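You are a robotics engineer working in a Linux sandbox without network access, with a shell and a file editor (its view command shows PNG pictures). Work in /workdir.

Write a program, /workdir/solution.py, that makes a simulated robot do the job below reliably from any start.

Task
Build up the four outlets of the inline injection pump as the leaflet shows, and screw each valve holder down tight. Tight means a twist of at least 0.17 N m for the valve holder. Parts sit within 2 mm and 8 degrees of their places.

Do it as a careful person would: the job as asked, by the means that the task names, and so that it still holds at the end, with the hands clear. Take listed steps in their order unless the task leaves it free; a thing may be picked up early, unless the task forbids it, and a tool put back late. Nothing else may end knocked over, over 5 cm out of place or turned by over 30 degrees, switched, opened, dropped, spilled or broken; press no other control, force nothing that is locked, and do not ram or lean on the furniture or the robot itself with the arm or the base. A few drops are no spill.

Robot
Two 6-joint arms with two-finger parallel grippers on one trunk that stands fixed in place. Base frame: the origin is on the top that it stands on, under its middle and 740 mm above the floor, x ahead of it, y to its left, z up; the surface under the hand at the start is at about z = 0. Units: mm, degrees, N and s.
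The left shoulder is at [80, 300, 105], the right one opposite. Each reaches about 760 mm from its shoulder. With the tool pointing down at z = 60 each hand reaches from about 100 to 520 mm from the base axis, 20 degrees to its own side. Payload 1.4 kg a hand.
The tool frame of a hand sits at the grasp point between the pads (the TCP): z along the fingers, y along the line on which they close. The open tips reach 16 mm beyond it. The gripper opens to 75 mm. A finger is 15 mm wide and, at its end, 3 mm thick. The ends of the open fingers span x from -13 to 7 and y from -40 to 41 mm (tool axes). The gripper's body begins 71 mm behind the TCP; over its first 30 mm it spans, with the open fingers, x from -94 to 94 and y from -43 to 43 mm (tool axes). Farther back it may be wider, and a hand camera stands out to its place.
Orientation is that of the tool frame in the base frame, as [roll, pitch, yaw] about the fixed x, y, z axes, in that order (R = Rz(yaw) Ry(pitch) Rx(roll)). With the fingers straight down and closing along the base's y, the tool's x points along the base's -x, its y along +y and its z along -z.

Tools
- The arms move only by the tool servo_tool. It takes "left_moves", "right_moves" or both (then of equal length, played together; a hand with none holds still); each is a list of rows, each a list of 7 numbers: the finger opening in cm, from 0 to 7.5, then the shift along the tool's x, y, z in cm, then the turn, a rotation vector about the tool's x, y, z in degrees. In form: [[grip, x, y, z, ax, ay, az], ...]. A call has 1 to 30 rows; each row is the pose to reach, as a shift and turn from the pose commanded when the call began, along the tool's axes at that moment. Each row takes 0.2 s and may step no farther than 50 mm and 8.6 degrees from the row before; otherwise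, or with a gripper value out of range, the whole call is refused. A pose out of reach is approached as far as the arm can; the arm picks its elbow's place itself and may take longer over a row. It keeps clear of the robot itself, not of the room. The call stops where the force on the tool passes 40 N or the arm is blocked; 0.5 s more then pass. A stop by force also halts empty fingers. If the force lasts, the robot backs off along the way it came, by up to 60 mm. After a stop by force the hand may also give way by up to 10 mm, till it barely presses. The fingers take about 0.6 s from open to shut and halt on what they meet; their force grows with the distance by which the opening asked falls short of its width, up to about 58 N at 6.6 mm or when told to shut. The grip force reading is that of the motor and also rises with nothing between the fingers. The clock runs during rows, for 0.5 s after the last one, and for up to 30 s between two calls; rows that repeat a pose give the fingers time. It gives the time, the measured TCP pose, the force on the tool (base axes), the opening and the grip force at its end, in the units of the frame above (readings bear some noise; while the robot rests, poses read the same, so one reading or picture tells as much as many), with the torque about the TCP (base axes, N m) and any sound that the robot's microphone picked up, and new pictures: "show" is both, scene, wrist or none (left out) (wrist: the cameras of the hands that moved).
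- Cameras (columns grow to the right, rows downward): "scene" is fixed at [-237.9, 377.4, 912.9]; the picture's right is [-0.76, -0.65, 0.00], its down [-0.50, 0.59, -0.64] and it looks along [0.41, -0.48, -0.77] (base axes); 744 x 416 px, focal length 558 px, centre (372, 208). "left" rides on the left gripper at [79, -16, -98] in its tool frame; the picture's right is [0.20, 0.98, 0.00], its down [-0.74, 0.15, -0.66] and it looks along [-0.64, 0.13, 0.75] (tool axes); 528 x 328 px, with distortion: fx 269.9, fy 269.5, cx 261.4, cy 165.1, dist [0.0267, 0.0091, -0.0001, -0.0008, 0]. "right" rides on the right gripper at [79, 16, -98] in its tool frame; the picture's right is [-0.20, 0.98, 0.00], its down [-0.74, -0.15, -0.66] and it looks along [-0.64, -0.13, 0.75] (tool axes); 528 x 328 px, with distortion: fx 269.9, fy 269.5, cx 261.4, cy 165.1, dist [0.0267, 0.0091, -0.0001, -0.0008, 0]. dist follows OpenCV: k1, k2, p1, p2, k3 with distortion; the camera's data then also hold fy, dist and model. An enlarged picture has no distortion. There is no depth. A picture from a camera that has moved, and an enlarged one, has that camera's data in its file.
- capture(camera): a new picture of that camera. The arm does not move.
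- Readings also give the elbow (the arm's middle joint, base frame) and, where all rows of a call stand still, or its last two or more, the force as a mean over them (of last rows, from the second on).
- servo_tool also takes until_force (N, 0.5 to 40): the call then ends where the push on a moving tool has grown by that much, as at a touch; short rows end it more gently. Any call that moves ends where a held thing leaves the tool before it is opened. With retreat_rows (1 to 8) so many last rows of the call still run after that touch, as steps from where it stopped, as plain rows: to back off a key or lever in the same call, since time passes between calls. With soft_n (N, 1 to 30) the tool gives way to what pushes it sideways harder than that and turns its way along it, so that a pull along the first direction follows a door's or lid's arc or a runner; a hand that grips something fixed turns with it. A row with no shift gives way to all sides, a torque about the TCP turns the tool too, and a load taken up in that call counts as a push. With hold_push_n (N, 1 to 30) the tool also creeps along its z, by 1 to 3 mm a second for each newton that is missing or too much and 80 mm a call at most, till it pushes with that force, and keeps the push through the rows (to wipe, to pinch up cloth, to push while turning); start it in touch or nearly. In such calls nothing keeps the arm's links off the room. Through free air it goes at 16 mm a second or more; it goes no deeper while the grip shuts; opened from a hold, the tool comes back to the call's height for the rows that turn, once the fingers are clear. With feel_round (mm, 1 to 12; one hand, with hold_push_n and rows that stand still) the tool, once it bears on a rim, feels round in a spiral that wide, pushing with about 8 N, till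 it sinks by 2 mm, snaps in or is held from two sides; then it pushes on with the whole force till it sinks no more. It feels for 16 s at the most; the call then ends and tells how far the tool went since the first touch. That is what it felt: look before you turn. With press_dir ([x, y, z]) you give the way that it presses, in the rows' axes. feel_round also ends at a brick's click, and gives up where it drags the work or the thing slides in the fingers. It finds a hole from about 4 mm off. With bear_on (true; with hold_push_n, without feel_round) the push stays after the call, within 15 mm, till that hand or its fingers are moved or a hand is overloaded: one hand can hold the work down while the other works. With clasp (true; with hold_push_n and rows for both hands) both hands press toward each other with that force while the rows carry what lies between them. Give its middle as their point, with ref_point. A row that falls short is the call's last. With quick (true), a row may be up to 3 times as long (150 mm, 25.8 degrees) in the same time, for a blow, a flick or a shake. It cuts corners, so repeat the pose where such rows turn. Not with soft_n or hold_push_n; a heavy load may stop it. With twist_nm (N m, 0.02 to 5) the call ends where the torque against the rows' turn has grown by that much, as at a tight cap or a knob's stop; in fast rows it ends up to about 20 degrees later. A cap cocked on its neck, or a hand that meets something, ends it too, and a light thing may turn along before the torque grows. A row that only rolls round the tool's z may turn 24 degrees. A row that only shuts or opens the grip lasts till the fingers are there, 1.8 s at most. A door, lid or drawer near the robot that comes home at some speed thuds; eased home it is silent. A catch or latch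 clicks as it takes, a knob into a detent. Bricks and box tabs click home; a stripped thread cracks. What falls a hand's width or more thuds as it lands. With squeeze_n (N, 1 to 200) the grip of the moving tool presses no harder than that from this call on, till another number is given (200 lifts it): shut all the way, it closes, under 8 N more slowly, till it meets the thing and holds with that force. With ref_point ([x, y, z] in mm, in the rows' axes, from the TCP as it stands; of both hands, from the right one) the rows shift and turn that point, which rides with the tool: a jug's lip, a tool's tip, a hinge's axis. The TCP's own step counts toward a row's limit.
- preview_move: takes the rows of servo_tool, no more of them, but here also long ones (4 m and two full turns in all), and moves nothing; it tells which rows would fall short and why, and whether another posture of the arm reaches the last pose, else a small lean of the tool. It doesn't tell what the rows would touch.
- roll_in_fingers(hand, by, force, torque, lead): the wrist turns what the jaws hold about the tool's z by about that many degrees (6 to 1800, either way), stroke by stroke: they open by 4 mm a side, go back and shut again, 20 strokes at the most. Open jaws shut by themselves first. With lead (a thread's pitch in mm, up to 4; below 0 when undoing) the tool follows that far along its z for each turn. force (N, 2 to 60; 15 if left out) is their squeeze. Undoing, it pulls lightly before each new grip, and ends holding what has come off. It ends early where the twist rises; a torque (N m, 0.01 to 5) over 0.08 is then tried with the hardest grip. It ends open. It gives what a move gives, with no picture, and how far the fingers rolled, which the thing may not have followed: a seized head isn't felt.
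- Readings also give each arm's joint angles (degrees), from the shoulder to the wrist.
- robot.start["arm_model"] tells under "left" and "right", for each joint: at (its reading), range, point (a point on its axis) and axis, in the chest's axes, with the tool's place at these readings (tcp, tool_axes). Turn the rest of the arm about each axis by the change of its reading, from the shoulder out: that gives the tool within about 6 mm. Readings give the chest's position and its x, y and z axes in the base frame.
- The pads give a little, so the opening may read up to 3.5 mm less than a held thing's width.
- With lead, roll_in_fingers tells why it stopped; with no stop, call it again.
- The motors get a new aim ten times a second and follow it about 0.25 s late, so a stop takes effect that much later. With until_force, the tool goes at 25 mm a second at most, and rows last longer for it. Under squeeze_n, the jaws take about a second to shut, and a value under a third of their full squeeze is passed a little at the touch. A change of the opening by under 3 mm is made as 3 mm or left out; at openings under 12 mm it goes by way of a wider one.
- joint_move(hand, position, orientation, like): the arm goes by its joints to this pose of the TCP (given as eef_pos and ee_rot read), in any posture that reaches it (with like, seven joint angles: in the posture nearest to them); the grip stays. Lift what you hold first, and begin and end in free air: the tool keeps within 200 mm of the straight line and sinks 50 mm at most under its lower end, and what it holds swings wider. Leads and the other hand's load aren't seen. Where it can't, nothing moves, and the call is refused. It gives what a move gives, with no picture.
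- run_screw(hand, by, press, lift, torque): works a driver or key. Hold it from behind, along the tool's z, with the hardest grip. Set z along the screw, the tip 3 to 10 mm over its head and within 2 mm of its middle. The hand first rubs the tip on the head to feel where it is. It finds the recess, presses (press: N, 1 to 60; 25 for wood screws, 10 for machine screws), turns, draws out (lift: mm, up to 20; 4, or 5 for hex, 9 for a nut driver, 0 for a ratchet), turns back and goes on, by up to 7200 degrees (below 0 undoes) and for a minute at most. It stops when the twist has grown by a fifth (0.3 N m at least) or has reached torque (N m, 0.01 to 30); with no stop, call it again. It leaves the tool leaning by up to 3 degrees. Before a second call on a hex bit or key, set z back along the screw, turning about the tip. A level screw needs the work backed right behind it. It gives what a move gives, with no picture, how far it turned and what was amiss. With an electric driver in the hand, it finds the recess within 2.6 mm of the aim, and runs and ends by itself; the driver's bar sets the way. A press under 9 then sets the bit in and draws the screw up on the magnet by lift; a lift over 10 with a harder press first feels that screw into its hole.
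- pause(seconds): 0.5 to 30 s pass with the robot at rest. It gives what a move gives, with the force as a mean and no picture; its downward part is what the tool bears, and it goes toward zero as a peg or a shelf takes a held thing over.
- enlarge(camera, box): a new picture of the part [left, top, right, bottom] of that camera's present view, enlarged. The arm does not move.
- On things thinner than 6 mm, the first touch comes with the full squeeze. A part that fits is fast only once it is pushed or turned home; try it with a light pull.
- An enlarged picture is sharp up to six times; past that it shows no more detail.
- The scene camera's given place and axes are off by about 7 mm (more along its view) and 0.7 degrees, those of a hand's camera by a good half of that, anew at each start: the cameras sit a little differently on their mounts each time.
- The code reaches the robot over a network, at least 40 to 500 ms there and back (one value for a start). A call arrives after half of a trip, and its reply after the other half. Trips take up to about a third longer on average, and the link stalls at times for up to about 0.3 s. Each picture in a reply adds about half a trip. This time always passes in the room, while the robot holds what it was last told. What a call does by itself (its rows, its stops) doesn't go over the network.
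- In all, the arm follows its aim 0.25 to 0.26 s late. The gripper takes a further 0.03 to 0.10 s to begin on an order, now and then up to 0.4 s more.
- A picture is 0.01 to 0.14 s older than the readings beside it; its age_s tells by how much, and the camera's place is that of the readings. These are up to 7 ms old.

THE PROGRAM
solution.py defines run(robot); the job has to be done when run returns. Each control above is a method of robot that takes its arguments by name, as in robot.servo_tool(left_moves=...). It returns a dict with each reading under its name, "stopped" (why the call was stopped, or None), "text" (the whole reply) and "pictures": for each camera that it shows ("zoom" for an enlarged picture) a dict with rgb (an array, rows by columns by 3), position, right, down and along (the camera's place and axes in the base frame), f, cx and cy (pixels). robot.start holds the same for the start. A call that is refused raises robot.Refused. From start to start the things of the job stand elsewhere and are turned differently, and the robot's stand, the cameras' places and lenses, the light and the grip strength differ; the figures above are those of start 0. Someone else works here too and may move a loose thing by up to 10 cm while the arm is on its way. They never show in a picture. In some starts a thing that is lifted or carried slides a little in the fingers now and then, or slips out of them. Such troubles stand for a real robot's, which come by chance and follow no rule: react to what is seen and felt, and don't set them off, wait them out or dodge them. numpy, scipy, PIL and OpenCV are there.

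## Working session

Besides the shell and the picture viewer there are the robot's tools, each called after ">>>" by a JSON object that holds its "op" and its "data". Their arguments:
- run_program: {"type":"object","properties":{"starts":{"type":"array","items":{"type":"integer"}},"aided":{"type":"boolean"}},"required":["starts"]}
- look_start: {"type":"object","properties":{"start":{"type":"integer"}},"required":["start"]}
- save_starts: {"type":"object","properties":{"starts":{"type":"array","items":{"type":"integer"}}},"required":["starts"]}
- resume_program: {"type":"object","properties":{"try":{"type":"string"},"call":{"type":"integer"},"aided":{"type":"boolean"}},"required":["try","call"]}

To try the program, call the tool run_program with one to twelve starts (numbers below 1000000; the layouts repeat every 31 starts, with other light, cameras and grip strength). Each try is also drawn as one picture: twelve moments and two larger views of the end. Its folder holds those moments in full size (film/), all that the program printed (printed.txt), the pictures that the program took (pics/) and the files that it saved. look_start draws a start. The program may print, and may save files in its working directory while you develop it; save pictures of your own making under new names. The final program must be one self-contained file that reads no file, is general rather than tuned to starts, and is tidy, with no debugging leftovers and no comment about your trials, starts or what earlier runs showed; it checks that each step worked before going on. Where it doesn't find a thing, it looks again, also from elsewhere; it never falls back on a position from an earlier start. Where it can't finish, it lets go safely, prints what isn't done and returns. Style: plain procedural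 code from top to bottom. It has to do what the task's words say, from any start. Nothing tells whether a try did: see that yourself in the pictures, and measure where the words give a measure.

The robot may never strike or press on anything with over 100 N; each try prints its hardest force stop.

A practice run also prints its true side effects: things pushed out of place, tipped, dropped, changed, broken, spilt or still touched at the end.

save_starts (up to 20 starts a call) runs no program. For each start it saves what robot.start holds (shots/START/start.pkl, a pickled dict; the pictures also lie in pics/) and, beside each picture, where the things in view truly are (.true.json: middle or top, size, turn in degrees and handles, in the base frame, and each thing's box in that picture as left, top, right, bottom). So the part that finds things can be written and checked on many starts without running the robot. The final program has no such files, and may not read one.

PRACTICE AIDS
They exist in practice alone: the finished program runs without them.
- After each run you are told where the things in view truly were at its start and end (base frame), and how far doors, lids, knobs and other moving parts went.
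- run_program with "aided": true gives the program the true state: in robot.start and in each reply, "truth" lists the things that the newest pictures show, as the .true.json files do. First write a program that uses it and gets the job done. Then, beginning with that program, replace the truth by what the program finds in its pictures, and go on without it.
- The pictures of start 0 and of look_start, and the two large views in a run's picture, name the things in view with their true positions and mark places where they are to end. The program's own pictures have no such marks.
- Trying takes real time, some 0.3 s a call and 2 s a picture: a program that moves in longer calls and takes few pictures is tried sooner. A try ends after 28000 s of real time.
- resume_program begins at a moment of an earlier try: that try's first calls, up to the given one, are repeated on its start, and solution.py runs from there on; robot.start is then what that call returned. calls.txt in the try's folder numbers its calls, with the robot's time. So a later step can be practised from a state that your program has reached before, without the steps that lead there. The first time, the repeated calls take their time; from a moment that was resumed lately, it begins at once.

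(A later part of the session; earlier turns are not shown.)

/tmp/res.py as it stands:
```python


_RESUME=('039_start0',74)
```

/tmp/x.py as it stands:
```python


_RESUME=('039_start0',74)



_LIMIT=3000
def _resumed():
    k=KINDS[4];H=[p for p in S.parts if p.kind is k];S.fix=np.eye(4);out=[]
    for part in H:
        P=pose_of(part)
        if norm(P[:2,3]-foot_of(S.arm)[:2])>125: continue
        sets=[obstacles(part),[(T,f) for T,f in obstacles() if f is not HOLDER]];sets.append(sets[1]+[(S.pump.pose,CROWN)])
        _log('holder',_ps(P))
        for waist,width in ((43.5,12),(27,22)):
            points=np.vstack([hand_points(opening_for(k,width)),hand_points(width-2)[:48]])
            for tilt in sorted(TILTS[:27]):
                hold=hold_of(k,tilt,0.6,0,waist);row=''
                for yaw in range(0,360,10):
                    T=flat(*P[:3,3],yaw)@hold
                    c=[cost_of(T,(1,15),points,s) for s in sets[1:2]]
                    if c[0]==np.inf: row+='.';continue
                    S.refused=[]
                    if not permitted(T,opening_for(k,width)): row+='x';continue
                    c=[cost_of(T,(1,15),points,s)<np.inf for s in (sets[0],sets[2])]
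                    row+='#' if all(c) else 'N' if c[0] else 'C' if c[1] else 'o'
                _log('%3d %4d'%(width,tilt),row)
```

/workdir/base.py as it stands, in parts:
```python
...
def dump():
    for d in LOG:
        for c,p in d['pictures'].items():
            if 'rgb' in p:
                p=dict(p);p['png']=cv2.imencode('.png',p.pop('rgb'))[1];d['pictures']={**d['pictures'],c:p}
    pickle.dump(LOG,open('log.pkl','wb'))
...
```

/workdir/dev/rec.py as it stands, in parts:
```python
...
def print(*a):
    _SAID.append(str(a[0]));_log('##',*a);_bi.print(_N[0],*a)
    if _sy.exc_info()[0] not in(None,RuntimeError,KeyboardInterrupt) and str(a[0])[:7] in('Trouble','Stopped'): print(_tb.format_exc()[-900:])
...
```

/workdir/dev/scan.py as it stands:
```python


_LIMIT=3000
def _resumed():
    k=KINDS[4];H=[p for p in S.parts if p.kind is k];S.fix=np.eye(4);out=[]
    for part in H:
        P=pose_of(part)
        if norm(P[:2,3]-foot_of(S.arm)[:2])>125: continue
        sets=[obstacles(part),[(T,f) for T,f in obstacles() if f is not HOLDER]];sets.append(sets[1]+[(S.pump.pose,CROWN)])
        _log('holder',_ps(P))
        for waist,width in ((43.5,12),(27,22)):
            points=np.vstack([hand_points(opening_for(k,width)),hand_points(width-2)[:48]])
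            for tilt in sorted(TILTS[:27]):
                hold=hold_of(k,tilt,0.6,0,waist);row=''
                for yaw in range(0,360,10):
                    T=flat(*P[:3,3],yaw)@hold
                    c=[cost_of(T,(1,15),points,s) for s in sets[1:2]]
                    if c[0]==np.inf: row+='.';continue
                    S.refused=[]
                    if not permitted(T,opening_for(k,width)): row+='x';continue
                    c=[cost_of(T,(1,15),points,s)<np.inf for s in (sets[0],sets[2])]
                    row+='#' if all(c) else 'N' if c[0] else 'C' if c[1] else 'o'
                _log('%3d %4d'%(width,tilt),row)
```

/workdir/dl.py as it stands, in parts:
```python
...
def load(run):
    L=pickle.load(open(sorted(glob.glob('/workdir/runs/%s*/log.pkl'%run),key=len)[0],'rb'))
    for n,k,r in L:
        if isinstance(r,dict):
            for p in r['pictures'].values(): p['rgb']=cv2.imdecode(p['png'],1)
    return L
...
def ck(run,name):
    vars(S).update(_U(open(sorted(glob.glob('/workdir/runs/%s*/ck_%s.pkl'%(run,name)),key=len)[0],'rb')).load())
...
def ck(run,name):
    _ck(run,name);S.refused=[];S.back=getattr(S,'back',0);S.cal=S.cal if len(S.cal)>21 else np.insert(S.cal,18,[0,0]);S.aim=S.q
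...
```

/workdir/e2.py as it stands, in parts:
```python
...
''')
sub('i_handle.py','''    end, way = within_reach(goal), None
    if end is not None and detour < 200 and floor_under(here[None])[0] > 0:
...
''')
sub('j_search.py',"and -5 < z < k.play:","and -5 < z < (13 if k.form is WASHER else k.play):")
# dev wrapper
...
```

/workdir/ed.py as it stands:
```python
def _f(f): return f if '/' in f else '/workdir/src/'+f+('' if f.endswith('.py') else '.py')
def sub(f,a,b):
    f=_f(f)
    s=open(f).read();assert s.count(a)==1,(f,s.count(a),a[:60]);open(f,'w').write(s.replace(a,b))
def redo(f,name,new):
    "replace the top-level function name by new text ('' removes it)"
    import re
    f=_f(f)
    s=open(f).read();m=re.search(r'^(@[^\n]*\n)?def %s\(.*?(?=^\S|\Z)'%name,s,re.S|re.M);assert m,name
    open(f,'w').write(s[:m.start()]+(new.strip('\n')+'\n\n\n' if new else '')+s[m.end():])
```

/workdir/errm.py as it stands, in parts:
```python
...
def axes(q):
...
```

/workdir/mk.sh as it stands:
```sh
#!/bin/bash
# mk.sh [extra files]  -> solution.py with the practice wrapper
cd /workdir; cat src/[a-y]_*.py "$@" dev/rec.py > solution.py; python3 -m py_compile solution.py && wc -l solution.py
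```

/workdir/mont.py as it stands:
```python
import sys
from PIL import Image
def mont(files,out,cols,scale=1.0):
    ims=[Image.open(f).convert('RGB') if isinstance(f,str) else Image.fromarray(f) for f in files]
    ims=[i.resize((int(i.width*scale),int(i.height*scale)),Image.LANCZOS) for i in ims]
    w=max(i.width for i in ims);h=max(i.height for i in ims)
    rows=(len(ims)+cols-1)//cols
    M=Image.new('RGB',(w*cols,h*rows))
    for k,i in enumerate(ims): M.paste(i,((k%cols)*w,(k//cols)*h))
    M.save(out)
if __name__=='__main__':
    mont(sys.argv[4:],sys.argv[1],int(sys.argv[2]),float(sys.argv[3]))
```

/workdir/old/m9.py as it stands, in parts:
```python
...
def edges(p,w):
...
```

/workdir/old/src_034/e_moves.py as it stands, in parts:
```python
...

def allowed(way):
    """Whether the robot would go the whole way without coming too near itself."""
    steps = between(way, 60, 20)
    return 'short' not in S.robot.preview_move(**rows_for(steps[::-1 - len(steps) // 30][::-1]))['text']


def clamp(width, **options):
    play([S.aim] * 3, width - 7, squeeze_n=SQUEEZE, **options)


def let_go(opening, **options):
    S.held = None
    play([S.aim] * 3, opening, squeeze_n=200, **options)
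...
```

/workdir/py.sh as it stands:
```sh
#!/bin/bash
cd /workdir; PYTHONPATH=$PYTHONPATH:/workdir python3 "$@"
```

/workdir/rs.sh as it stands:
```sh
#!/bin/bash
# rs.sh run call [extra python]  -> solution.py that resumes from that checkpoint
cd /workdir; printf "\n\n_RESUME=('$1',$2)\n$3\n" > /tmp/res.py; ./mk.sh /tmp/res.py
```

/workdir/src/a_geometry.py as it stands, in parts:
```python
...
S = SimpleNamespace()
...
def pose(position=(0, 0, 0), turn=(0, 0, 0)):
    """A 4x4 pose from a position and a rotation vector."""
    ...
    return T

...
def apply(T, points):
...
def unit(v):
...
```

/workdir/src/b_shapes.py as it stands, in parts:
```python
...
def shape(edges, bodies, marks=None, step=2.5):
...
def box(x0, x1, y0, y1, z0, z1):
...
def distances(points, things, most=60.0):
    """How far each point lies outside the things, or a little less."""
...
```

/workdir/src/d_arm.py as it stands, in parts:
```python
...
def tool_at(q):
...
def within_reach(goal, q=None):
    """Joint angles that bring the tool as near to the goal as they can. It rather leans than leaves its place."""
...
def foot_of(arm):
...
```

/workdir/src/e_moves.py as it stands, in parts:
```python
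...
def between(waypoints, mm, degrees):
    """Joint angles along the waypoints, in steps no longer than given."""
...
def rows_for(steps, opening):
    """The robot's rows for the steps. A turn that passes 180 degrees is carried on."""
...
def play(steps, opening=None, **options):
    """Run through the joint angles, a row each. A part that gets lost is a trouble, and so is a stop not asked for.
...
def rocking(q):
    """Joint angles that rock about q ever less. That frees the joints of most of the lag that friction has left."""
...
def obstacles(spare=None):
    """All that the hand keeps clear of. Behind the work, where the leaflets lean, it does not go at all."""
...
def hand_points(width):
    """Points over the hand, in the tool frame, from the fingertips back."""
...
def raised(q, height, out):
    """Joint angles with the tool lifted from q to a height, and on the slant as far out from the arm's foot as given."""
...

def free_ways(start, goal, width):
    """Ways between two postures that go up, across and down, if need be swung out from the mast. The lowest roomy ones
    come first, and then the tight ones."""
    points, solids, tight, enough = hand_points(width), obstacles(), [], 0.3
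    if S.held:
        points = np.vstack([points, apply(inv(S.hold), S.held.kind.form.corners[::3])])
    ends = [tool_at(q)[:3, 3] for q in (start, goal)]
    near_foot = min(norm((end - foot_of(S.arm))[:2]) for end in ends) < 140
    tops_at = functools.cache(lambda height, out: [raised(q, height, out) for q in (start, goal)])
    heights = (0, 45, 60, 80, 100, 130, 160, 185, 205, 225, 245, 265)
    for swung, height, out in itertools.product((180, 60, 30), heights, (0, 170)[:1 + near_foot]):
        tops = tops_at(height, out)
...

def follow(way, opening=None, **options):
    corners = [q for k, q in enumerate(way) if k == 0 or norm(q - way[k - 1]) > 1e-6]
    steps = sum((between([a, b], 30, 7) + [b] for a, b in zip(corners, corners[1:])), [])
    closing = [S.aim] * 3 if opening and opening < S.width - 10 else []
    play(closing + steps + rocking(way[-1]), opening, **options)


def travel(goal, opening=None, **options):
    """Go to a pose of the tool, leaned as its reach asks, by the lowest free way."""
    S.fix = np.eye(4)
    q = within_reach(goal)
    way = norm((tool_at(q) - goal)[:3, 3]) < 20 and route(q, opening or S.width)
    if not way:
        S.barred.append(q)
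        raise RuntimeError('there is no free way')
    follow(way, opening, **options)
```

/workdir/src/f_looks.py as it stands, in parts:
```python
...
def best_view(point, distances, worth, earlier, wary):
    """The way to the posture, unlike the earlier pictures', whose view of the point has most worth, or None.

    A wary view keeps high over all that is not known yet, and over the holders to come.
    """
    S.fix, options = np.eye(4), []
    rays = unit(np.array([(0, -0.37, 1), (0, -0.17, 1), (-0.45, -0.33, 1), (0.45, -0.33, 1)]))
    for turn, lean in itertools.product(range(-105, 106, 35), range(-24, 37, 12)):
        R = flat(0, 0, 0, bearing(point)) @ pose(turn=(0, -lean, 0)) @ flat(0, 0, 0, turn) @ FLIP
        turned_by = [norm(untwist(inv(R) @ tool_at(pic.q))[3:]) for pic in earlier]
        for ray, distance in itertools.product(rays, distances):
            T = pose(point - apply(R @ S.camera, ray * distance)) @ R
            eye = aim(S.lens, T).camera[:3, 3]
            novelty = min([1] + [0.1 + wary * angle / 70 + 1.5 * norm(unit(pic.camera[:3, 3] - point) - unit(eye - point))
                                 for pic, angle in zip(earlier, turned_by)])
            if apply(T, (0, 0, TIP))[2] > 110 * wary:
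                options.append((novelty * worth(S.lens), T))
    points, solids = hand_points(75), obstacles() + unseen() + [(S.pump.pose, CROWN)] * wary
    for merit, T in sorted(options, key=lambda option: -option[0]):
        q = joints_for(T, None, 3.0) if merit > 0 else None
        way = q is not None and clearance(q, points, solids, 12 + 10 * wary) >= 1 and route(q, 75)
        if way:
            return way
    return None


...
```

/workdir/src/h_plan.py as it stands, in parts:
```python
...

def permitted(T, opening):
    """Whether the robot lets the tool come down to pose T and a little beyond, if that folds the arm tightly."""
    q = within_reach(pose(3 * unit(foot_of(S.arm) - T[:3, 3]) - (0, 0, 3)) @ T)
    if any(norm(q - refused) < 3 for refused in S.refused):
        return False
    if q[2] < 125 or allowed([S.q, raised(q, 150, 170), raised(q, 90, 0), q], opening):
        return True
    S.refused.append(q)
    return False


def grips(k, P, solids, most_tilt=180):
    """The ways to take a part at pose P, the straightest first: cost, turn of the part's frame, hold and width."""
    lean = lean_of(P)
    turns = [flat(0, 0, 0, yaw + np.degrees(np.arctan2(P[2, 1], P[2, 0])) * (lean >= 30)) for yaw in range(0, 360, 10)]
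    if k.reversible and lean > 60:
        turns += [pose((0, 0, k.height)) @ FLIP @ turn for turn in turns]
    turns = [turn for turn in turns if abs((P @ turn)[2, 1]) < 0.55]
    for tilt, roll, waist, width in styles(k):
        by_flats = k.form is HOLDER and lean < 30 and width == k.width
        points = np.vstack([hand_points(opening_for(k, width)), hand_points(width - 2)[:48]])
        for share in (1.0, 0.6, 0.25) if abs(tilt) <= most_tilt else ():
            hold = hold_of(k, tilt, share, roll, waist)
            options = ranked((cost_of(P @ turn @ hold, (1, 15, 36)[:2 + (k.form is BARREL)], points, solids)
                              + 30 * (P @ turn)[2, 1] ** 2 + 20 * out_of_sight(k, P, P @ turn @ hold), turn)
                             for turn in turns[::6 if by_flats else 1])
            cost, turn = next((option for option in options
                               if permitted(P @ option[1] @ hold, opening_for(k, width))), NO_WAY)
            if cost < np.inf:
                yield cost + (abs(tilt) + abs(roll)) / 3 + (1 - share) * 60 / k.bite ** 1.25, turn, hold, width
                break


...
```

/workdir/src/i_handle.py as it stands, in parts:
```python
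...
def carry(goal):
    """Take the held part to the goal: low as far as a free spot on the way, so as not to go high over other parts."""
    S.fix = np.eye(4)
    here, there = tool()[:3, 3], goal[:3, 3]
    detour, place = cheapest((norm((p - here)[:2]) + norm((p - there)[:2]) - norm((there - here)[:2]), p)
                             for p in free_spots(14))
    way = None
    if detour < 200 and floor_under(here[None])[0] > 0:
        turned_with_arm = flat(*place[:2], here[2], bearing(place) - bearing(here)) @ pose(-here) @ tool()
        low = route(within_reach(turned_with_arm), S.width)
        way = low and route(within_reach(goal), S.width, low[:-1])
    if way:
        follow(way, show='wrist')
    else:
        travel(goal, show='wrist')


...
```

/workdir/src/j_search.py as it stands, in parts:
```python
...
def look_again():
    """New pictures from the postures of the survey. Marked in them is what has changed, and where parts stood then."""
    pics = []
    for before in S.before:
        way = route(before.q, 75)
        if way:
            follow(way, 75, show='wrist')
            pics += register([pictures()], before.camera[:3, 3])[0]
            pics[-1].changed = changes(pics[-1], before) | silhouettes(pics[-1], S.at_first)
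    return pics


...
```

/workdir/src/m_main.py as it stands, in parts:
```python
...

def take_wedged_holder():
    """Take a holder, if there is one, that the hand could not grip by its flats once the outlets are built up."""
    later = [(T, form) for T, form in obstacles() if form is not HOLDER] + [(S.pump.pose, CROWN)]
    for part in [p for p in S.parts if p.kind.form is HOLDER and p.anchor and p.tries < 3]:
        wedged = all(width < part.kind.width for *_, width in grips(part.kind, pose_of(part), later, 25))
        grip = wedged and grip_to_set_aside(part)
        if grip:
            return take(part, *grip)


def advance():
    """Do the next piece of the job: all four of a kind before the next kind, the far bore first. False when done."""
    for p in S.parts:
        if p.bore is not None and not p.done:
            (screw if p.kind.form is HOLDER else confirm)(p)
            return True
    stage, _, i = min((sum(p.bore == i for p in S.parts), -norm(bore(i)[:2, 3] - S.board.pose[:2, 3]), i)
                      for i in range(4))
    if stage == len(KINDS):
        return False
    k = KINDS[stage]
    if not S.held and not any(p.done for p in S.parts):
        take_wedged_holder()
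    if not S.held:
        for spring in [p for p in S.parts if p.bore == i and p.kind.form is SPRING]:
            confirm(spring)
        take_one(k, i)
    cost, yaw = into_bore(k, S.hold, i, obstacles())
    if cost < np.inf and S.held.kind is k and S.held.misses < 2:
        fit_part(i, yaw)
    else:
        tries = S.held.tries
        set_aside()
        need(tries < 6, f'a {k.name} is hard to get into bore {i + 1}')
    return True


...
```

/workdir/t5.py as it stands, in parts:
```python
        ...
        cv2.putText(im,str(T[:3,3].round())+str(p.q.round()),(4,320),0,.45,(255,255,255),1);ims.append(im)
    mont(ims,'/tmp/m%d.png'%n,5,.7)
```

```bash
cd /workdir && cat t47.py | head -40; cat > t55.py <<'E'
from dl import *
ck('039_start11','72')
free,edge=pickle.load(open('keep/edges.pkl','rb'))
def frames(Q):
    "link frames (n,7,4,4) that map the start configuration's base-frame points; last one is the tool"
    n=len(Q);T=np.tile(S.arm.chest,(n,1,1));out=[T]
    for j in range(6):
        st=np.tile(np.eye(4),(n,1,1));R=Rotation.from_rotvec(np.outer(Q[:,j]-S.arm.zero[j],S.arm.axes[j]),degrees=True).as_matrix()
        st[:,:3,:3]=R;st[:,:3,3]=S.arm.points[j]-R@S.arm.points[j];T=T@st;out.append(T)
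    out[-1]=T@S.arm.tool
    return np.stack(out,1)
if __name__=='__main__':
    F=frames(edge[:,:6]);P=S.arm.points
    groups={'tips':lambda p:p[:,2]>-10,'fmid':lambda p:(p[:,2]<=-10)&(p[:,2]>-67),'body':lambda p:(p[:,2]<=-67)&(p[:,2]>-100)&(p[:,0]<30),'motor':lambda p:(p[:,2]<=-100)&(p[:,0]<30),'cam':lambda p:p[:,0]>30}
    def seg(p,a,b):
        u=b-a;t=((p-a)@u/(u@u)).clip(0,1);return norm(p-a-t[...,None]*u,axis=-1)
    rows=[]
    for f,e in zip(F,edge):
        hp=hand_points(e[6]*10);w=apply(f[6],hp);r={}
        d={'post':seg(apply(inv(f[0]),w),P[0]-(0,0,64),P[0]),'sh':seg(apply(inv(f[1]),w),P[1]-(0,20,0),P[1]+(0,20,0)),'up':seg(apply(inv(f[2]),w),P[1],P[2]),'plate':distances(w,[(pose(foot_of(S.arm)),shape([],[box(-40,40,-100,100,0,8)]))],200)+30} if 1 else 0
        for g,m in groups.items():
            for b,v in d.items(): r[g,b]=v[m(hp)].min()
        k=min(r,key=r.get);rows.append((k,r[k]))
    from collections import defaultdict
    D=defaultdict(list)
    for k,v in rows:D[k].append(v)
    for k,v in sorted(D.items()):print(k,len(v),np.percentile(v,[2,10,30,50,70,90,98]).round())
E
./py.sh t55.py
```

```text
from dl import *
from scipy.spatial import cKDTree
L=load('037_start14');begin(SimpleNamespace(start=L[0][2]))
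data=pickle.load(open('keep/previews.pkl','rb'))
free=[];edge=[]
for run,c,w,qs,bad,m in data:
    if m and 'body' not in m[0]: continue
    n=bad[0]-1 if bad else len(qs)
    for q in qs[:n]:
        if q[2]>112: free.append(np.r_[q,w])
    if m and n>0:
        a,b=chain(qs[n-1])[0],chain(qs[n])[0];d=norm(a[:3,3]-b[:3,3])
        if d>m[1] and d>3: edge.append(np.r_[qs[n]+(qs[n-1]-qs[n])*m[1]/d,w,int(run[1:3]),int(run.split('start')[1]),c])
def uniq(a,r): 
    a=np.array(a);_,i=np.unique(np.round(a[:,:7]/r),axis=0,return_index=True);return a[i]
free=uniq(free,2);edge=uniq(edge,2);print(len(free),len(edge))
pickle.dump((free,edge),open('keep/edges.pkl','wb'))
for e in edge[np.random.RandomState(0).permutation(len(edge))[:60]]:
    T,p,_=chain(e[:6]);print(e.round(0),T[:3,3].round(),'lean',round(lean_of(T@FLIP)),'yaw',round(yaw_of(T)),'cam',(T@S.camera)[:3,3].round())
('body', 'sh') 36 [39. 39. 41. 54. 68. 75. 76.]
('cam', 'plate') 34 [51. 60. 68. 75. 77. 80. 85.]
('cam', 'sh') 374 [36. 42. 50. 59. 65. 71. 81.]
('cam', 'up') 400 [ 47.  54.  58.  60.  64.  69. 144.]
('fmid', 'plate') 17 [ 71.  76.  79. 106. 108. 108. 109.]
('fmid', 'sh') 1924 [38. 42. 48. 60. 64. 70. 73.]
('fmid', 'up') 3 [172. 173. 173. 174. 175. 176. 177.]
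('tips', 'plate') 80 [ 49.  52.  62.  77.  78.  97. 140.]
('tips', 'sh') 51 [49. 54. 56. 58. 59. 61. 62.]
```

```bash
cd /workdir && cat > t56.py <<'E'
from t55 import *
P=S.arm.points
rs=np.random.RandomState(0)
# look at where, in the frame of link 1 / 2, the hand's nearest point lies at the boundary, and where free poses put hand points
E=edge[(edge[:,2]>110)];F=frames(E[:,:6]);Ff=frames(free[:,:6])
def cloud(F,W,link):
    out=[]
    for f,w in zip(F,W):
        hp=HP[int(round(w*2))];out.append(apply(inv(f[link])@f[6],hp)-P[1])
    return out
HP={k:hand_points(k*5.) for k in range(16)}
sel=rs.permutation(len(free))[:12000]
for link in (1,2):
    C=np.vstack([c[norm(c,axis=1)<130] for c in cloud(Ff[sel],free[sel,6],link)])
    B=np.array([c[norm(c*(1,.6,1),axis=1).argmin()] for c in cloud(F,E[:,6],link)])
    ims=[]
    for y0,y1 in ((-70,-50),(-50,-35),(-35,-15),(-15,15),(15,35),(35,50),(50,70),(70,90)):
        im=np.zeros((400,400,3),'u1')
        for A,col in ((C,(90,200,90)),(B,(255,60,60))):
            a=A[(A[:,1]>y0)&(A[:,1]<=y1)];u=(200+a[:,[0,2]]*(2,-2)).astype(int);u=u[((u>=0)&(u<400)).all(1)];im[u[:,1],u[:,0]]=col
        for r in (40,60): cv2.circle(im,(200,200),2*r,(120,120,255),1)
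        cv2.putText(im,'link%d y %d..%d'%(link,y0,y1),(4,14),0,.5,(255,255,0),1);ims.append(im)
    mont(ims,'/tmp/m%d.png'%link,4,1)
E
./py.sh t56.py
```

```text
(no output)
```

View /tmp/m1.png

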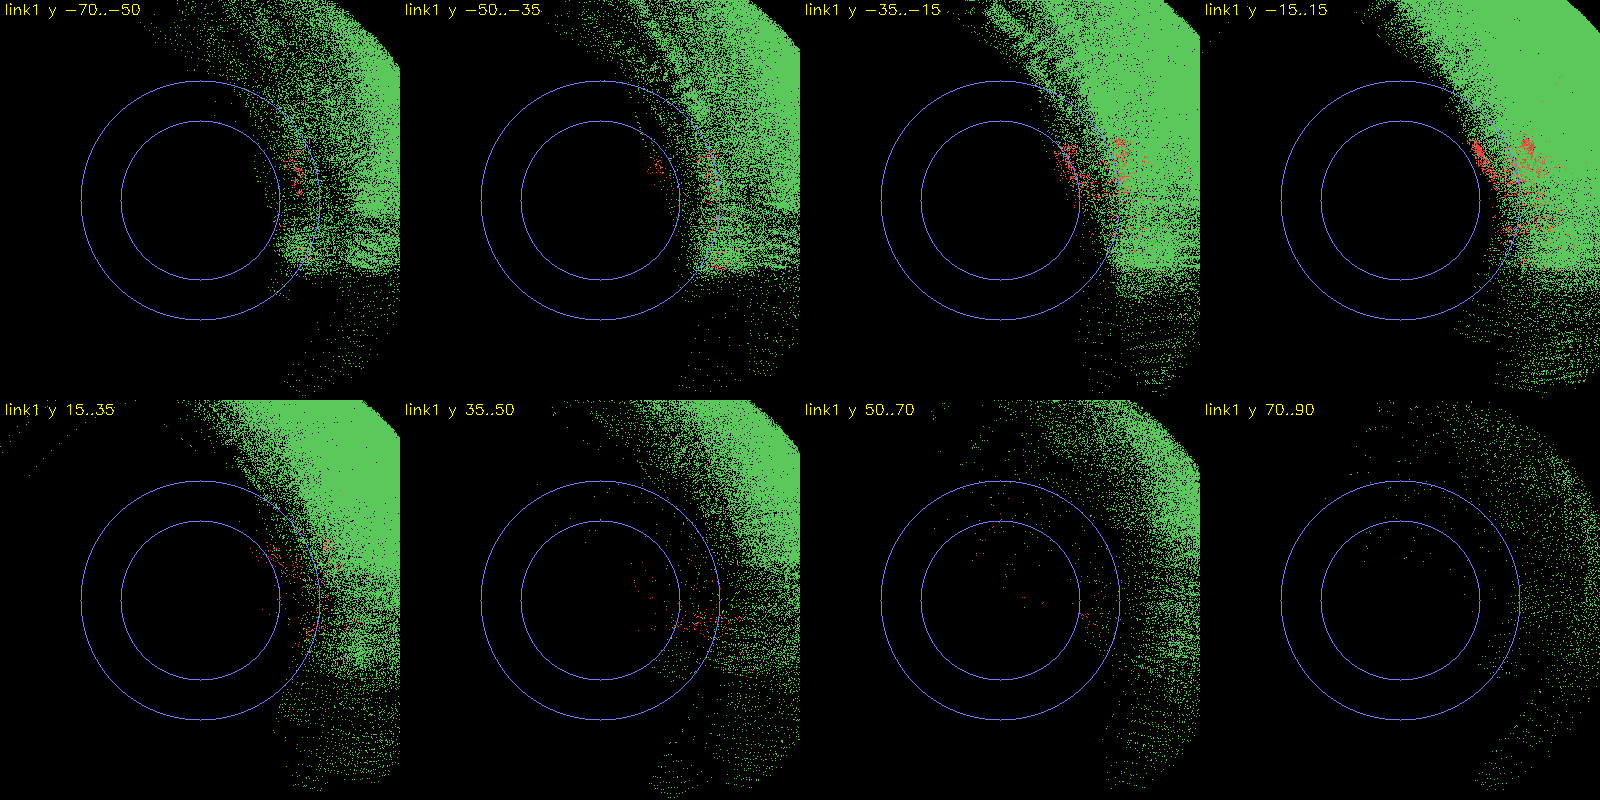

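View /tmp/m2.png

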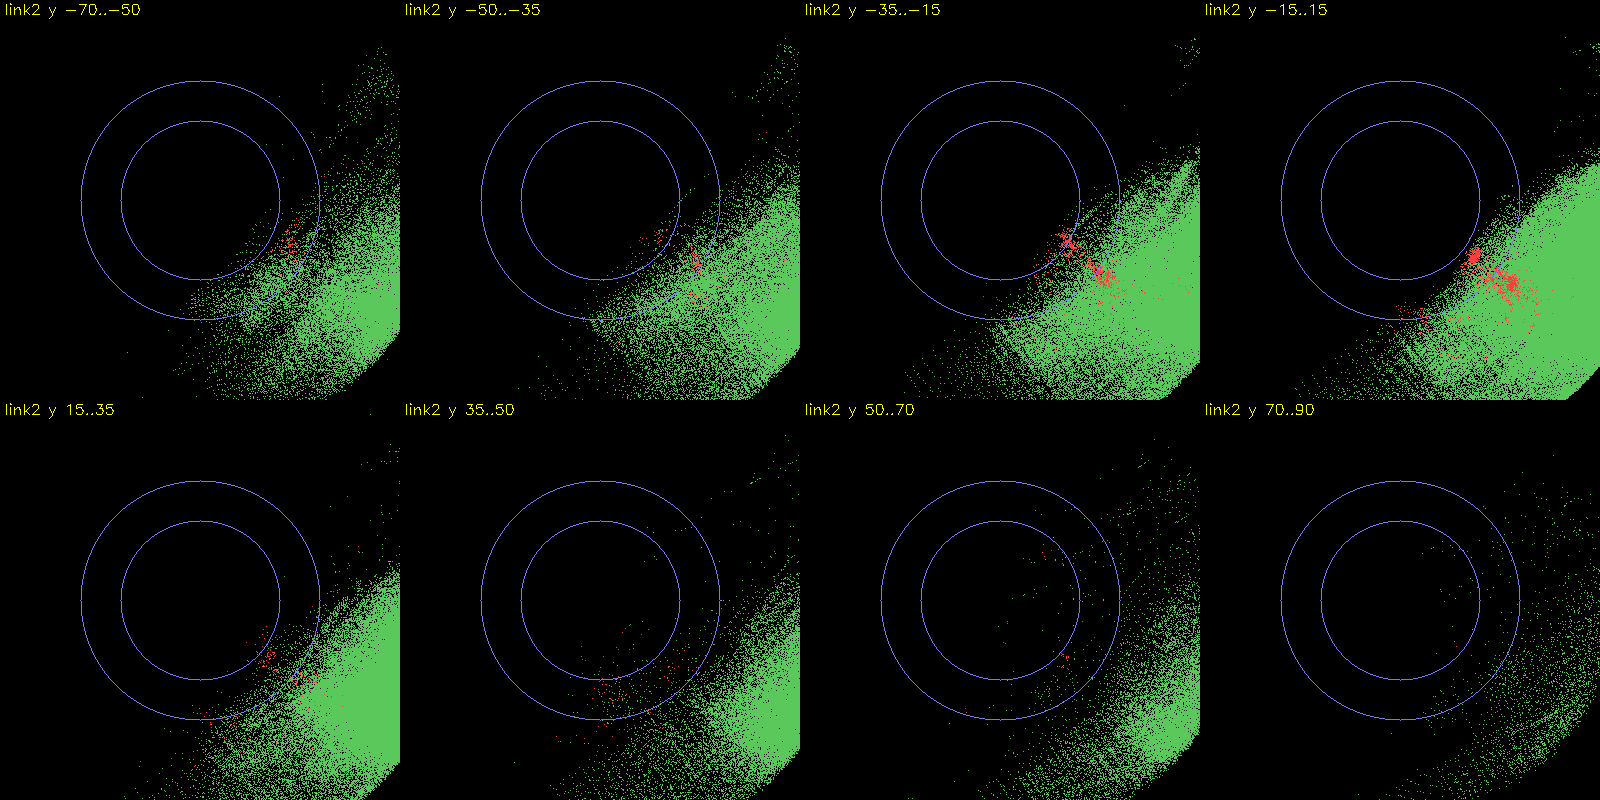

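```bash
cd /workdir && cat > t57.py <<'E'
from t55 import *
P=S.arm.points
E=edge[(edge[:,2]>110)];F=frames(E[:,:6]);Ff=frames(free[:,:6])
# the shoulder's centre in the tool frame
def sh(F): return np.array([apply(inv(f[6])@f[1],[P[1]-(0,25,0),P[1],P[1]+(0,25,0)]) for f in F])
B=sh(F)[:,1];C=sh(Ff)[:,1]
ims=[]
for w0,w1 in ((0,2.6),(2.6,4),(4,8)):
  for z0,z1 in ((-120,-65),(-65,-45),(-45,-25),(-25,-5),(-5,30)):
    im=np.zeros((320,320,3),'u1')
    for A,W,col in ((C,free[:,6],(90,200,90)),(B,E[:,6],(255,60,60))):
        a=A[(A[:,2]>z0)&(A[:,2]<=z1)&(W>w0)&(W<=w1)];u=(160+a[:,[0,1]]*(1,-1)).astype(int);u=u[((u>=0)&(u<320)).all(1)];im[u[:,1],u[:,0]]=col
    hp=hand_points((w0+w1)*5);hp=hp[(hp[:,2]>z0-15)&(hp[:,2]<z1+15)];u=(160+hp[:,:2]*(1,-1)).astype(int);im[u[:,1],u[:,0]]=(120,120,255)
    cv2.putText(im,'w %.1f..%.1f z %d..%d'%(w0,w1,z0,z1),(4,14),0,.45,(255,255,0),1);ims.append(im)
mont(ims,'/tmp/m1.png',5,1)
E
./py.sh t57.py
```

```text
(no output)
```

View /tmp/m1.png

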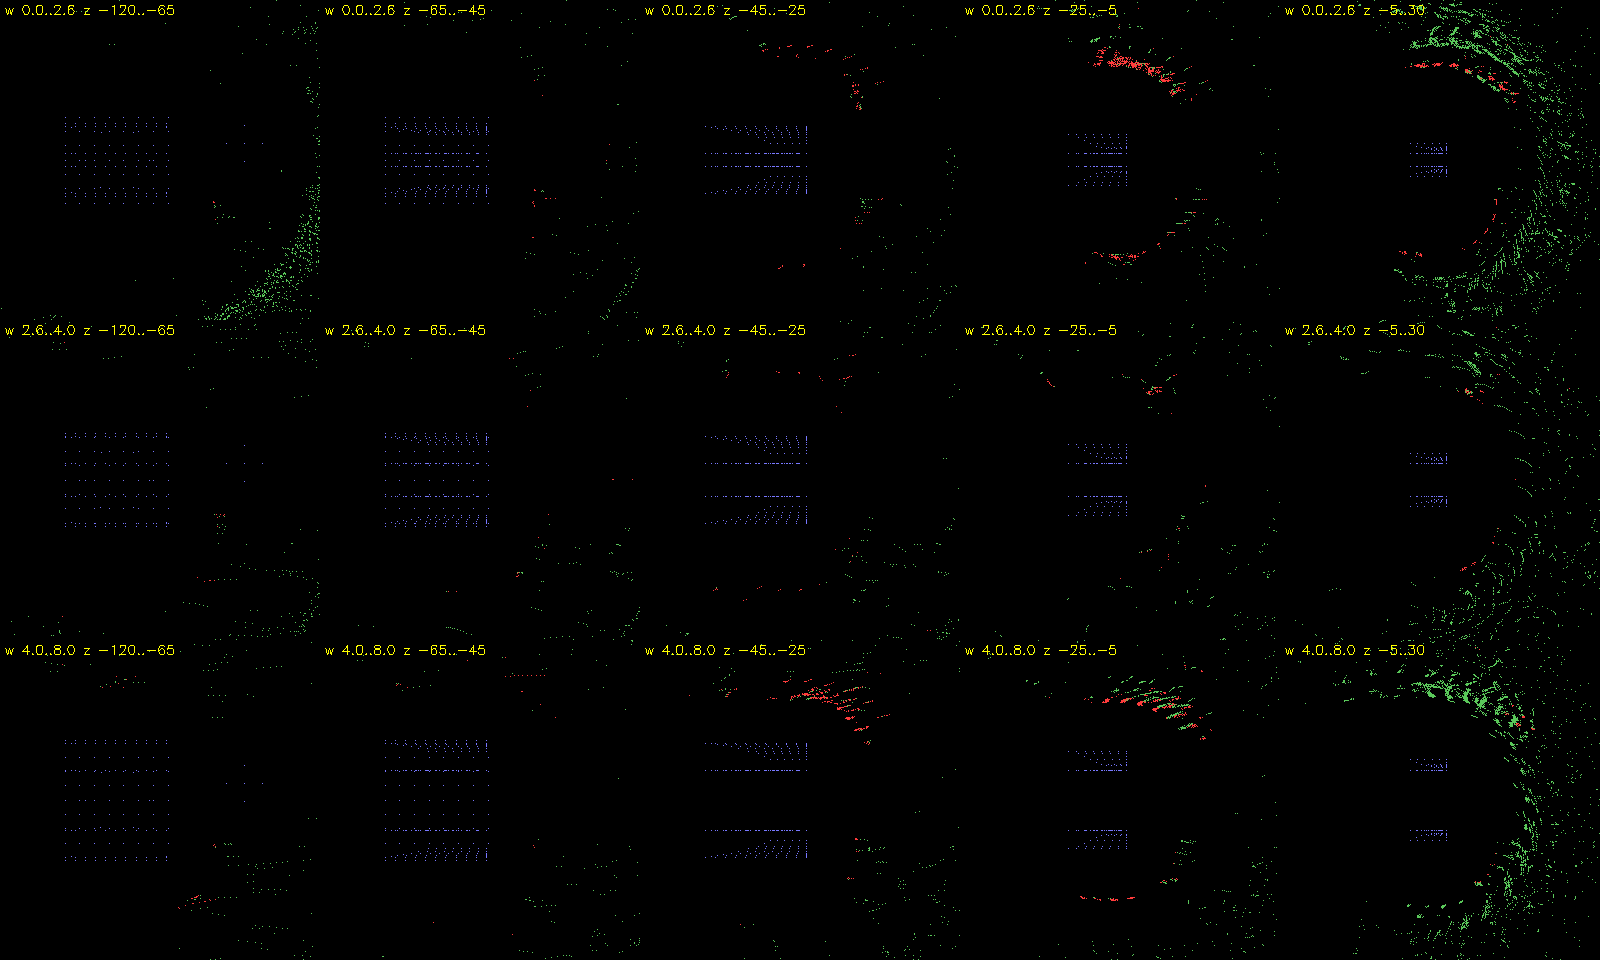

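```bash
cd /workdir && cat t45.py; cat > t58.py <<'E'
from t55 import *
import os
P=S.arm.points
W={}
for run,s in {(int(e[7]),int(e[8])) for e in edge}:
    L=pickle.load(open('runs/0%d_start%d/log.pkl'%(run,s),'rb'));w=75
    for c,(n,k,r) in enumerate(L):
        if isinstance(r,dict) and 'right_width' in r: w=r['right_width']
        W[run,s,c]=w
now=np.array([W[int(e[7]),int(e[8]),int(e[9])] for e in edge])
F=frames(edge[:,:6]);B=np.array([apply(inv(f[6])@f[1],P[1]) for f in F])
m=(np.abs(B[:,1])>70)&(B[:,0]<5)&(B[:,0]>-40)&(B[:,2]>-30)&(B[:,2]<-5)
from collections import defaultdict
D=defaultdict(list)
for b,e,w in zip(B[m],edge[m],now[m]): D[round(e[6]*10),round(w/3)*3].append(abs(b[1]))
for k,v in sorted(D.items()): print('asked, now',k,len(v),np.percentile(v,[5,50,95]).round())
pickle.dump(now,open('keep/edge_now.pkl','wb'))
E
./py.sh t58.py
```

```text
from dl import *
import re
def previews(run,a,b):
    L=load(run)
    begin(SimpleNamespace(start=L[0][2]))
    out=[]
    C=reading()
    for c in range(1,b):
        n,k,r=L[c]
        if n=='servo_tool' and 'right_moves' in k:
            x=np.array(k['right_moves'][-1]);C=C@twist(x[1:]*(10,10,10,1,1,1));note(r)
            if r['stopped']: C=reading()
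        if n!='preview_move' or c<a or 'right_moves' not in k: continue
        rows=np.array(k['right_moves']);q=S.q;qs=[]
        for x in rows:
            P=reading()@twist(x[1:]*(10,10,10,1,1,1));z=solve(chain,P,q,S.arm.limits+[[-20],[20]]);q=q if z is None else z;qs.append(q)
        m=re.search(r'short: row ([\d, ]+)',r['text'])
        bad=[int(v) for v in m[1].replace(',',' ').split()] if m else []
        out.append((c,rows[0][0],np.array(qs),bad,r['text']))
    return out
if __name__=='__main__':
  for c,w,qs,bad,t in previews('038_start11',647,800)[::2]:
    P=chain(qs[-1])[0]
    print(c,round(w,1),qs[-1].round(0),P[:3,3].round(0),'lean',round(lean_of(P@FLIP)),'yaw',round(yaw_of(P)),len(qs),bad,re.findall(r'short by ([\d.]+)',t), 'other' if 'other posture' in t else '')
asked, now (20, 75) 36 [ 93. 101. 105.]
asked, now (22, 75) 6 [92. 94. 95.]
asked, now (23, 75) 211 [ 95.  98. 112.]
asked, now (30, 75) 2 [ 99. 102. 105.]
asked, now (75, 75) 222 [ 98.  99. 105.]
```

```bash
cd /workdir && sed -i 's/        for waist,width in ((43.5,12),(27,22)):/&\n            play([S.aim]*4,opening_for(k,width))/' dev/scan.py && ./rs.sh 039_start11 72 "" >/dev/null; cat /tmp/res.py dev/scan.py > /tmp/x.py; ./mk.sh /tmp/x.py
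```

```text
2214 solution.py
```

>>> {"op": "resume_program", "data": {"try": "039_start11", "call": 72}}

```text
start 11: the program ran to its end; ended at 322 s after 250 calls; force stops 0; side effects: none; picture: runs/042_start11/film.png
truly, at the start (base frame, mm): pump barrel middle [243.0, 167.0, 36.0], turned -98.0 degrees; delivery valve middle [235.0, 112.0, 23.0], turned -98.0 degrees; copper washer middle [227.0, 60.0, 21.0], turned -98.0 degrees; valve spring middle [220.0, 11.0, 22.0], turned -98.0 degrees; pump barrel middle [288.0, 161.0, 36.0], turned -98.0 degrees; delivery valve middle [279.0, 105.0, 23.0], turned -98.0 degrees; copper washer middle [272.0, 54.0, 21.0], turned -98.0 degrees; valve spring middle [265.0, 4.0, 22.0], turned -98.0 degrees; pump barrel middle [332.0, 154.0, 36.0], turned -98.0 degrees; delivery valve middle [324.0, 99.0, 23.0], turned -98.0 degrees; copper washer middle [316.0, 47.0, 21.0], turned -98.0 degrees; valve spring middle [309.0, -2.0, 22.0], turned -98.0 degrees; pump barrel middle [377.0, 148.0, 36.0], turned -98.0 degrees; delivery valve middle [368.0, 92.0, 23.0], turned -98.0 degrees; copper washer middle [361.0, 41.0, 21.0], turned -98.0 degrees; valve spring middle [354.0, -9.0, 22.0], turned -98.0 degrees
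truly, at the end (base frame, mm): pump barrel middle [243.0, 167.0, 36.0], turned -98.0 degrees; delivery valve middle [235.0, 112.0, 23.0], turned -98.0 degrees; copper washer middle [227.0, 60.0, 21.0], turned -98.0 degrees; valve spring middle [220.0, 11.0, 22.0], turned -98.0 degrees; pump barrel middle [288.0, 161.0, 36.0], turned -98.0 degrees; delivery valve middle [279.0, 105.0, 23.0], turned -98.0 degrees; copper washer middle [272.0, 54.0, 21.0], turned -98.0 degrees; valve spring middle [265.0, 4.0, 22.0], turned -98.0 degrees; pump barrel middle [332.0, 154.0, 36.0], turned -98.0 degrees; delivery valve middle [324.0, 99.0, 23.0], turned -98.0 degrees; copper washer middle [316.0, 47.0, 21.0], turned -98.0 degrees; valve spring middle [309.0, -2.0, 22.0], turned -98.0 degrees; pump barrel middle [377.0, 148.0, 36.0], turned -98.0 degrees; delivery valve middle [368.0, 92.0, 23.0], turned -98.0 degrees; copper washer middle [361.0, 41.0, 21.0], turned -98.0 degrees; valve spring middle [354.0, -9.0, 22.0], turned -98.0 degrees
322 clock 316.9 pics 1 real s 91 cpu 23
```

```bash
cd /workdir && cut -c5- runs/042_start11/detail.txt | grep -v '\.\{36\}'
```

```text
 holder (140.5 -218.3 0.4 lean 0 head 55)
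  12  -48 ..........CC..xxx...................
  12  -42 ..........CCCxxxx...................
  12  -36 ..........###xxxx...................
  12  -30 .........####xxx....................
  12  -25 .........####xxx....................
  12  -20 .........####xxx....................
  12  -16 .........####xxx....................
  12  -12 .........x####xx....................
  12   -8 .........x#####x....................
  12   -4 .........x#####x....................
  12    0 .........x#####xx...................
  12    4 .........x####Nxx...................
  12    8 .........######Nx...................
  12   12 .........#xx###Nx............x......
  12   16 x........x..x###..............N.....
  12   20 ..x.........x##................NNx..
  12   25 ............x..................##x..
  12   30 ................................#x..
  12   36 .................................x..
  22  -48 ..........Cx........................
  22  -42 ..........Cxx.x.....................
  22  -36 ..........Cxxxxx....................
  22  -30 ..........C#xxxx....................
  22  -25 .........CC#xxxx....................
  22  -20 .........x##xxxx....................
  22  -16 .........x##xxxx....................
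  22  -12 .........x##xxx.....................
  22   -8 .........x##xxx.....................
  22   -4 .........x##xxx.....................
  22    0 .........x##xxx.....................
  22    4 .........x#xxxx.....................
  22    8 .........xx..xx.....................
  22   12 .........x...xx.....................
  22   16 .............xx.....................
  22   30 ................................x...
 holder (139.8 -327.4 1.4 lean 1 head 31)
  12  -36 ...........................######...
  12  -30 ...........................######...
  12  -25 ............................#####...
  12  -20 ............................####....
  12  -16 .............................###....
  12  -12 ..............................##....
  12   -8 ..............................##....
  12   -4 ...............................#....
  12    0 ...............................x....
  22  -30 ............................####....
  22  -25 ............................####....
  22  -20 .............................###....
  22  -16 .............................##.....
  22  -12 ..............................#.....
  22   -8 ..............................x.....
 ## clock 316.9 pics 1 real s 91 cpu 23
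```

```bash
cd /workdir && ./rs.sh 039_start0 74 "" >/dev/null; cat /tmp/res.py dev/scan.py > /tmp/x.py; ./mk.sh /tmp/x.py
```

```text
2214 solution.py
```

>>> {"op": "resume_program", "data": {"try": "039_start0", "call": 74}}

```text
start 0: the program ran to its end; ended at 261 s after 114 calls; force stops 0; side effects: none; picture: runs/043_start0/film.png
truly, at the start (base frame, mm): pump barrel middle [93.0, 124.0, 36.0], turned -75.0 degrees; delivery valve middle [107.0, 70.0, 23.0], turned -75.0 degrees; copper washer middle [121.0, 20.0, 21.0], turned -75.0 degrees; valve spring middle [134.0, -28.0, 22.0], turned -75.0 degrees; pump barrel middle [136.0, 136.0, 36.0], turned -75.0 degrees; delivery valve middle [151.0, 82.0, 23.0], turned -75.0 degrees; copper washer middle [165.0, 32.0, 21.0], turned -75.0 degrees; valve spring middle [178.0, -16.0, 22.0], turned -75.0 degrees; pump barrel middle [180.0, 148.0, 36.0], turned -75.0 degrees; delivery valve middle [194.0, 94.0, 23.0], turned -75.0 degrees; copper washer middle [208.0, 44.0, 21.0], turned -75.0 degrees; valve spring middle [221.0, -5.0, 22.0], turned -75.0 degrees; pump barrel middle [223.0, 160.0, 36.0], turned -75.0 degrees; delivery valve middle [238.0, 106.0, 23.0], turned -75.0 degrees; copper washer middle [251.0, 55.0, 21.0], turned -75.0 degrees; valve spring middle [264.0, 7.0, 22.0], turned -75.0 degrees
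truly, at the end (base frame, mm): pump barrel middle [93.0, 124.0, 36.0], turned -75.0 degrees; delivery valve middle [107.0, 70.0, 23.0], turned -75.0 degrees; copper washer middle [121.0, 20.0, 21.0], turned -75.0 degrees; valve spring middle [134.0, -28.0, 22.0], turned -75.0 degrees; pump barrel middle [136.0, 136.0, 36.0], turned -75.0 degrees; delivery valve middle [151.0, 82.0, 23.0], turned -75.0 degrees; copper washer middle [165.0, 32.0, 21.0], turned -75.0 degrees; valve spring middle [178.0, -16.0, 22.0], turned -75.0 degrees; pump barrel middle [180.0, 148.0, 36.0], turned -75.0 degrees; delivery valve middle [194.0, 94.0, 23.0], turned -75.0 degrees; copper washer middle [208.0, 44.0, 21.0], turned -75.0 degrees; valve spring middle [221.0, -5.0, 22.0], turned -75.0 degrees; pump barrel middle [223.0, 160.0, 36.0], turned -75.0 degrees; delivery valve middle [238.0, 106.0, 23.0], turned -75.0 degrees; copper washer middle [251.0, 55.0, 21.0], turned -75.0 degrees; valve spring middle [264.0, 7.0, 22.0], turned -75.0 degrees
188 clock 254.8 pics 1 real s 35 cpu 11
```

```bash
cd /workdir && cut -c5- runs/043_start0/detail.txt | grep -v '\.\{36\}'
```

```text
 holder (138.3 -229.9 0.7 lean 0 head -0)
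  12  -55 ..........C.........................
  12  -48 .........CC...x.....................
  12  -42 .........CCCxxx.....................
  12  -36 .........CC#xxx.....................
  12  -30 .........####xx.....................
  12  -25 .........####xx.....................
  12  -20 .........####xx.....................
  12  -16 .........x###xx.....................
  12  -12 ..........####x.....................
  12   -8 ..........####x.....................
  12   -4 ..........#####.....................
  12    0 .........x#####.....................
  12    4 .........x#####.....................
  12    8 ............###.....................
  12   12 .............##.....................
  12   16 .............##...............#.....
  12   20 .............##................N....
  12   25 .............##.....................
  22  -48 ..........x.........................
  22  -42 .........Cx...x.....................
  22  -36 .........Cxxxxx.....................
  22  -30 .........Cxxxx......................
  22  -25 .........xxxxx......................
  22  -20 ..........xxx.......................
  22  -16 ..........xxx.......................
  22  -12 ..........xxx.......................
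  22   -8 ..........##........................
  22   -4 ..........#.........................
 ## clock 254.8 pics 1 real s 35 cpu 11
```

```bash
cd /workdir && cat > /tmp/e.py <<'E'
from ed import *
redo('m_main','take_wedged_holder','')
sub('m_main','''    if not S.held and not any(p.done for p in S.parts):
        take_wedged_holder()
''','')
redo('e_moves','allowed','''
def allowed(way):
    """Whether the robot would go the whole way without coming too near itself, with its fingers as they stand."""
    steps = between(way, 60, 20)
    rows = rows_for(steps[::-1 - len(steps) // 30][::-1], min(75, S.width))
    return 'short' not in S.robot.preview_move(**rows)['text']


def narrow(opening):
    if not S.held and S.width > opening + 4:
        play([S.aim] * 3, opening)
''')
sub('e_moves','def free_ways(start, goal, width):','def free_ways(start, goal):')
sub('e_moves','hand_points(width), obstacles(), [], 0.3','hand_points(S.width), obstacles(), [], 0.3')
redo('e_moves','route','''
def route(goal, begun=()):
    """The first free way to a posture that the robot allows, or None. It may go on from a way already begun."""
    *lead, start = begun or [S.q]
    ways = (lead + way for way in free_ways(start, goal))
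    return next((way for way in itertools.islice(ways, 5) if allowed(way)), None)
''')
redo('e_moves','follow','''
def follow(way, opening=None, **options):
    """Go along the way, and set the fingers to the opening at its end."""
    corners = [q for k, q in enumerate(way) if k == 0 or norm(q - way[k - 1]) > 1e-6]
    play(sum((between([a, b], 30, 7) + [b] for a, b in zip(corners, corners[1:])), []))
    play(rocking(way[-1]), opening, **options)
''')
sub('e_moves','''    S.fix = np.eye(4)
    q = within_reach(goal)
    way = norm((tool_at(q) - goal)[:3, 3]) < 20 and route(q, opening or S.width)''','''    narrow(opening or 75)
    S.fix = np.eye(4)
    q = within_reach(goal)
    way = norm((tool_at(q) - goal)[:3, 3]) < 20 and route(q)''')
sub('f_looks','>= 1 and route(q, 75)','>= 1 and route(q)')
sub('j_search','route(before.q, 75)','route(before.q)')
sub('i_handle','''        low = route(within_reach(turned_with_arm), S.width)
        way = low and route(within_reach(goal), S.width, low[:-1])''','''        low = route(within_reach(turned_with_arm))
        way = low and route(within_reach(goal), low[:-1])''')
redo('h_plan','permitted','''
def permitted(T, opening):
    """Whether the robot lets the tool come down to pose T and a little beyond, if that folds the arm tightly."""
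    q = within_reach(pose(3 * unit(foot_of(S.arm) - T[:3, 3]) - (0, 0, 3)) @ T)
    if q[2] > 125 and all(norm(q - refused) > 3 for refused in S.refused):
        narrow(opening)
        if allowed([S.q, raised(q, 150, 170), raised(q, 90, 0), q]):
            return True
        S.refused.append(q)
    return q[2] <= 125
''')
E
python3 /tmp/e.py; grep -n "route(\|allowed(\|follow(" src/*.py; grep -n "allowed\|route" dev/rec.py dl.py
```

```text
src/e_moves.py:71:def allowed(way):
src/e_moves.py:228:def route(goal, begun=()):
src/e_moves.py:232:    return next((way for way in itertools.islice(ways, 5) if allowed(way)), None)
src/e_moves.py:235:def follow(way, opening=None, **options):
src/e_moves.py:247:    way = norm((tool_at(q) - goal)[:3, 3]) < 20 and route(q)
src/e_moves.py:251:    follow(way, opening, **options)
src/f_looks.py:134:        way = q is not None and clearance(q, points, solids, 12 + 10 * wary) >= 1 and route(q)
src/f_looks.py:152:            follow(way, None if S.held else 75, show='wrist')
src/g_survey.py:75:            follow(way, 75, show='wrist')
src/g_survey.py:123:            follow([S.q, q, q - (aside, 0, 0, 0, 0, 0)])
src/h_plan.py:68:        if allowed([S.q, raised(q, 150, 170), raised(q, 90, 0), q]):
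src/i_handle.py:70:        low = route(within_reach(turned_with_arm))
src/i_handle.py:71:        way = low and route(within_reach(goal), low[:-1])
src/i_handle.py:73:        follow(way, show='wrist')
src/j_search.py:219:        way = route(before.q)
src/j_search.py:221:            follow(way, 75, show='wrist')
```

```bash
cd /workdir && python3 - <<'E'
from ed import *
sub('h_plan','(1 - share) * 60 / k.bite ** 1.25','(1 - share) * 180 / k.bite ** 2')
E
printf "\n\n_LIMIT=5000\n_TROUBLES=12\n" > /tmp/x.py; ./mk.sh /tmp/x.py; df -h /workdir | tail -1; du -sh runs
```

```text
2184 solution.py
/dev/vda        252G   28G   54G  35% /
26G	runs
```

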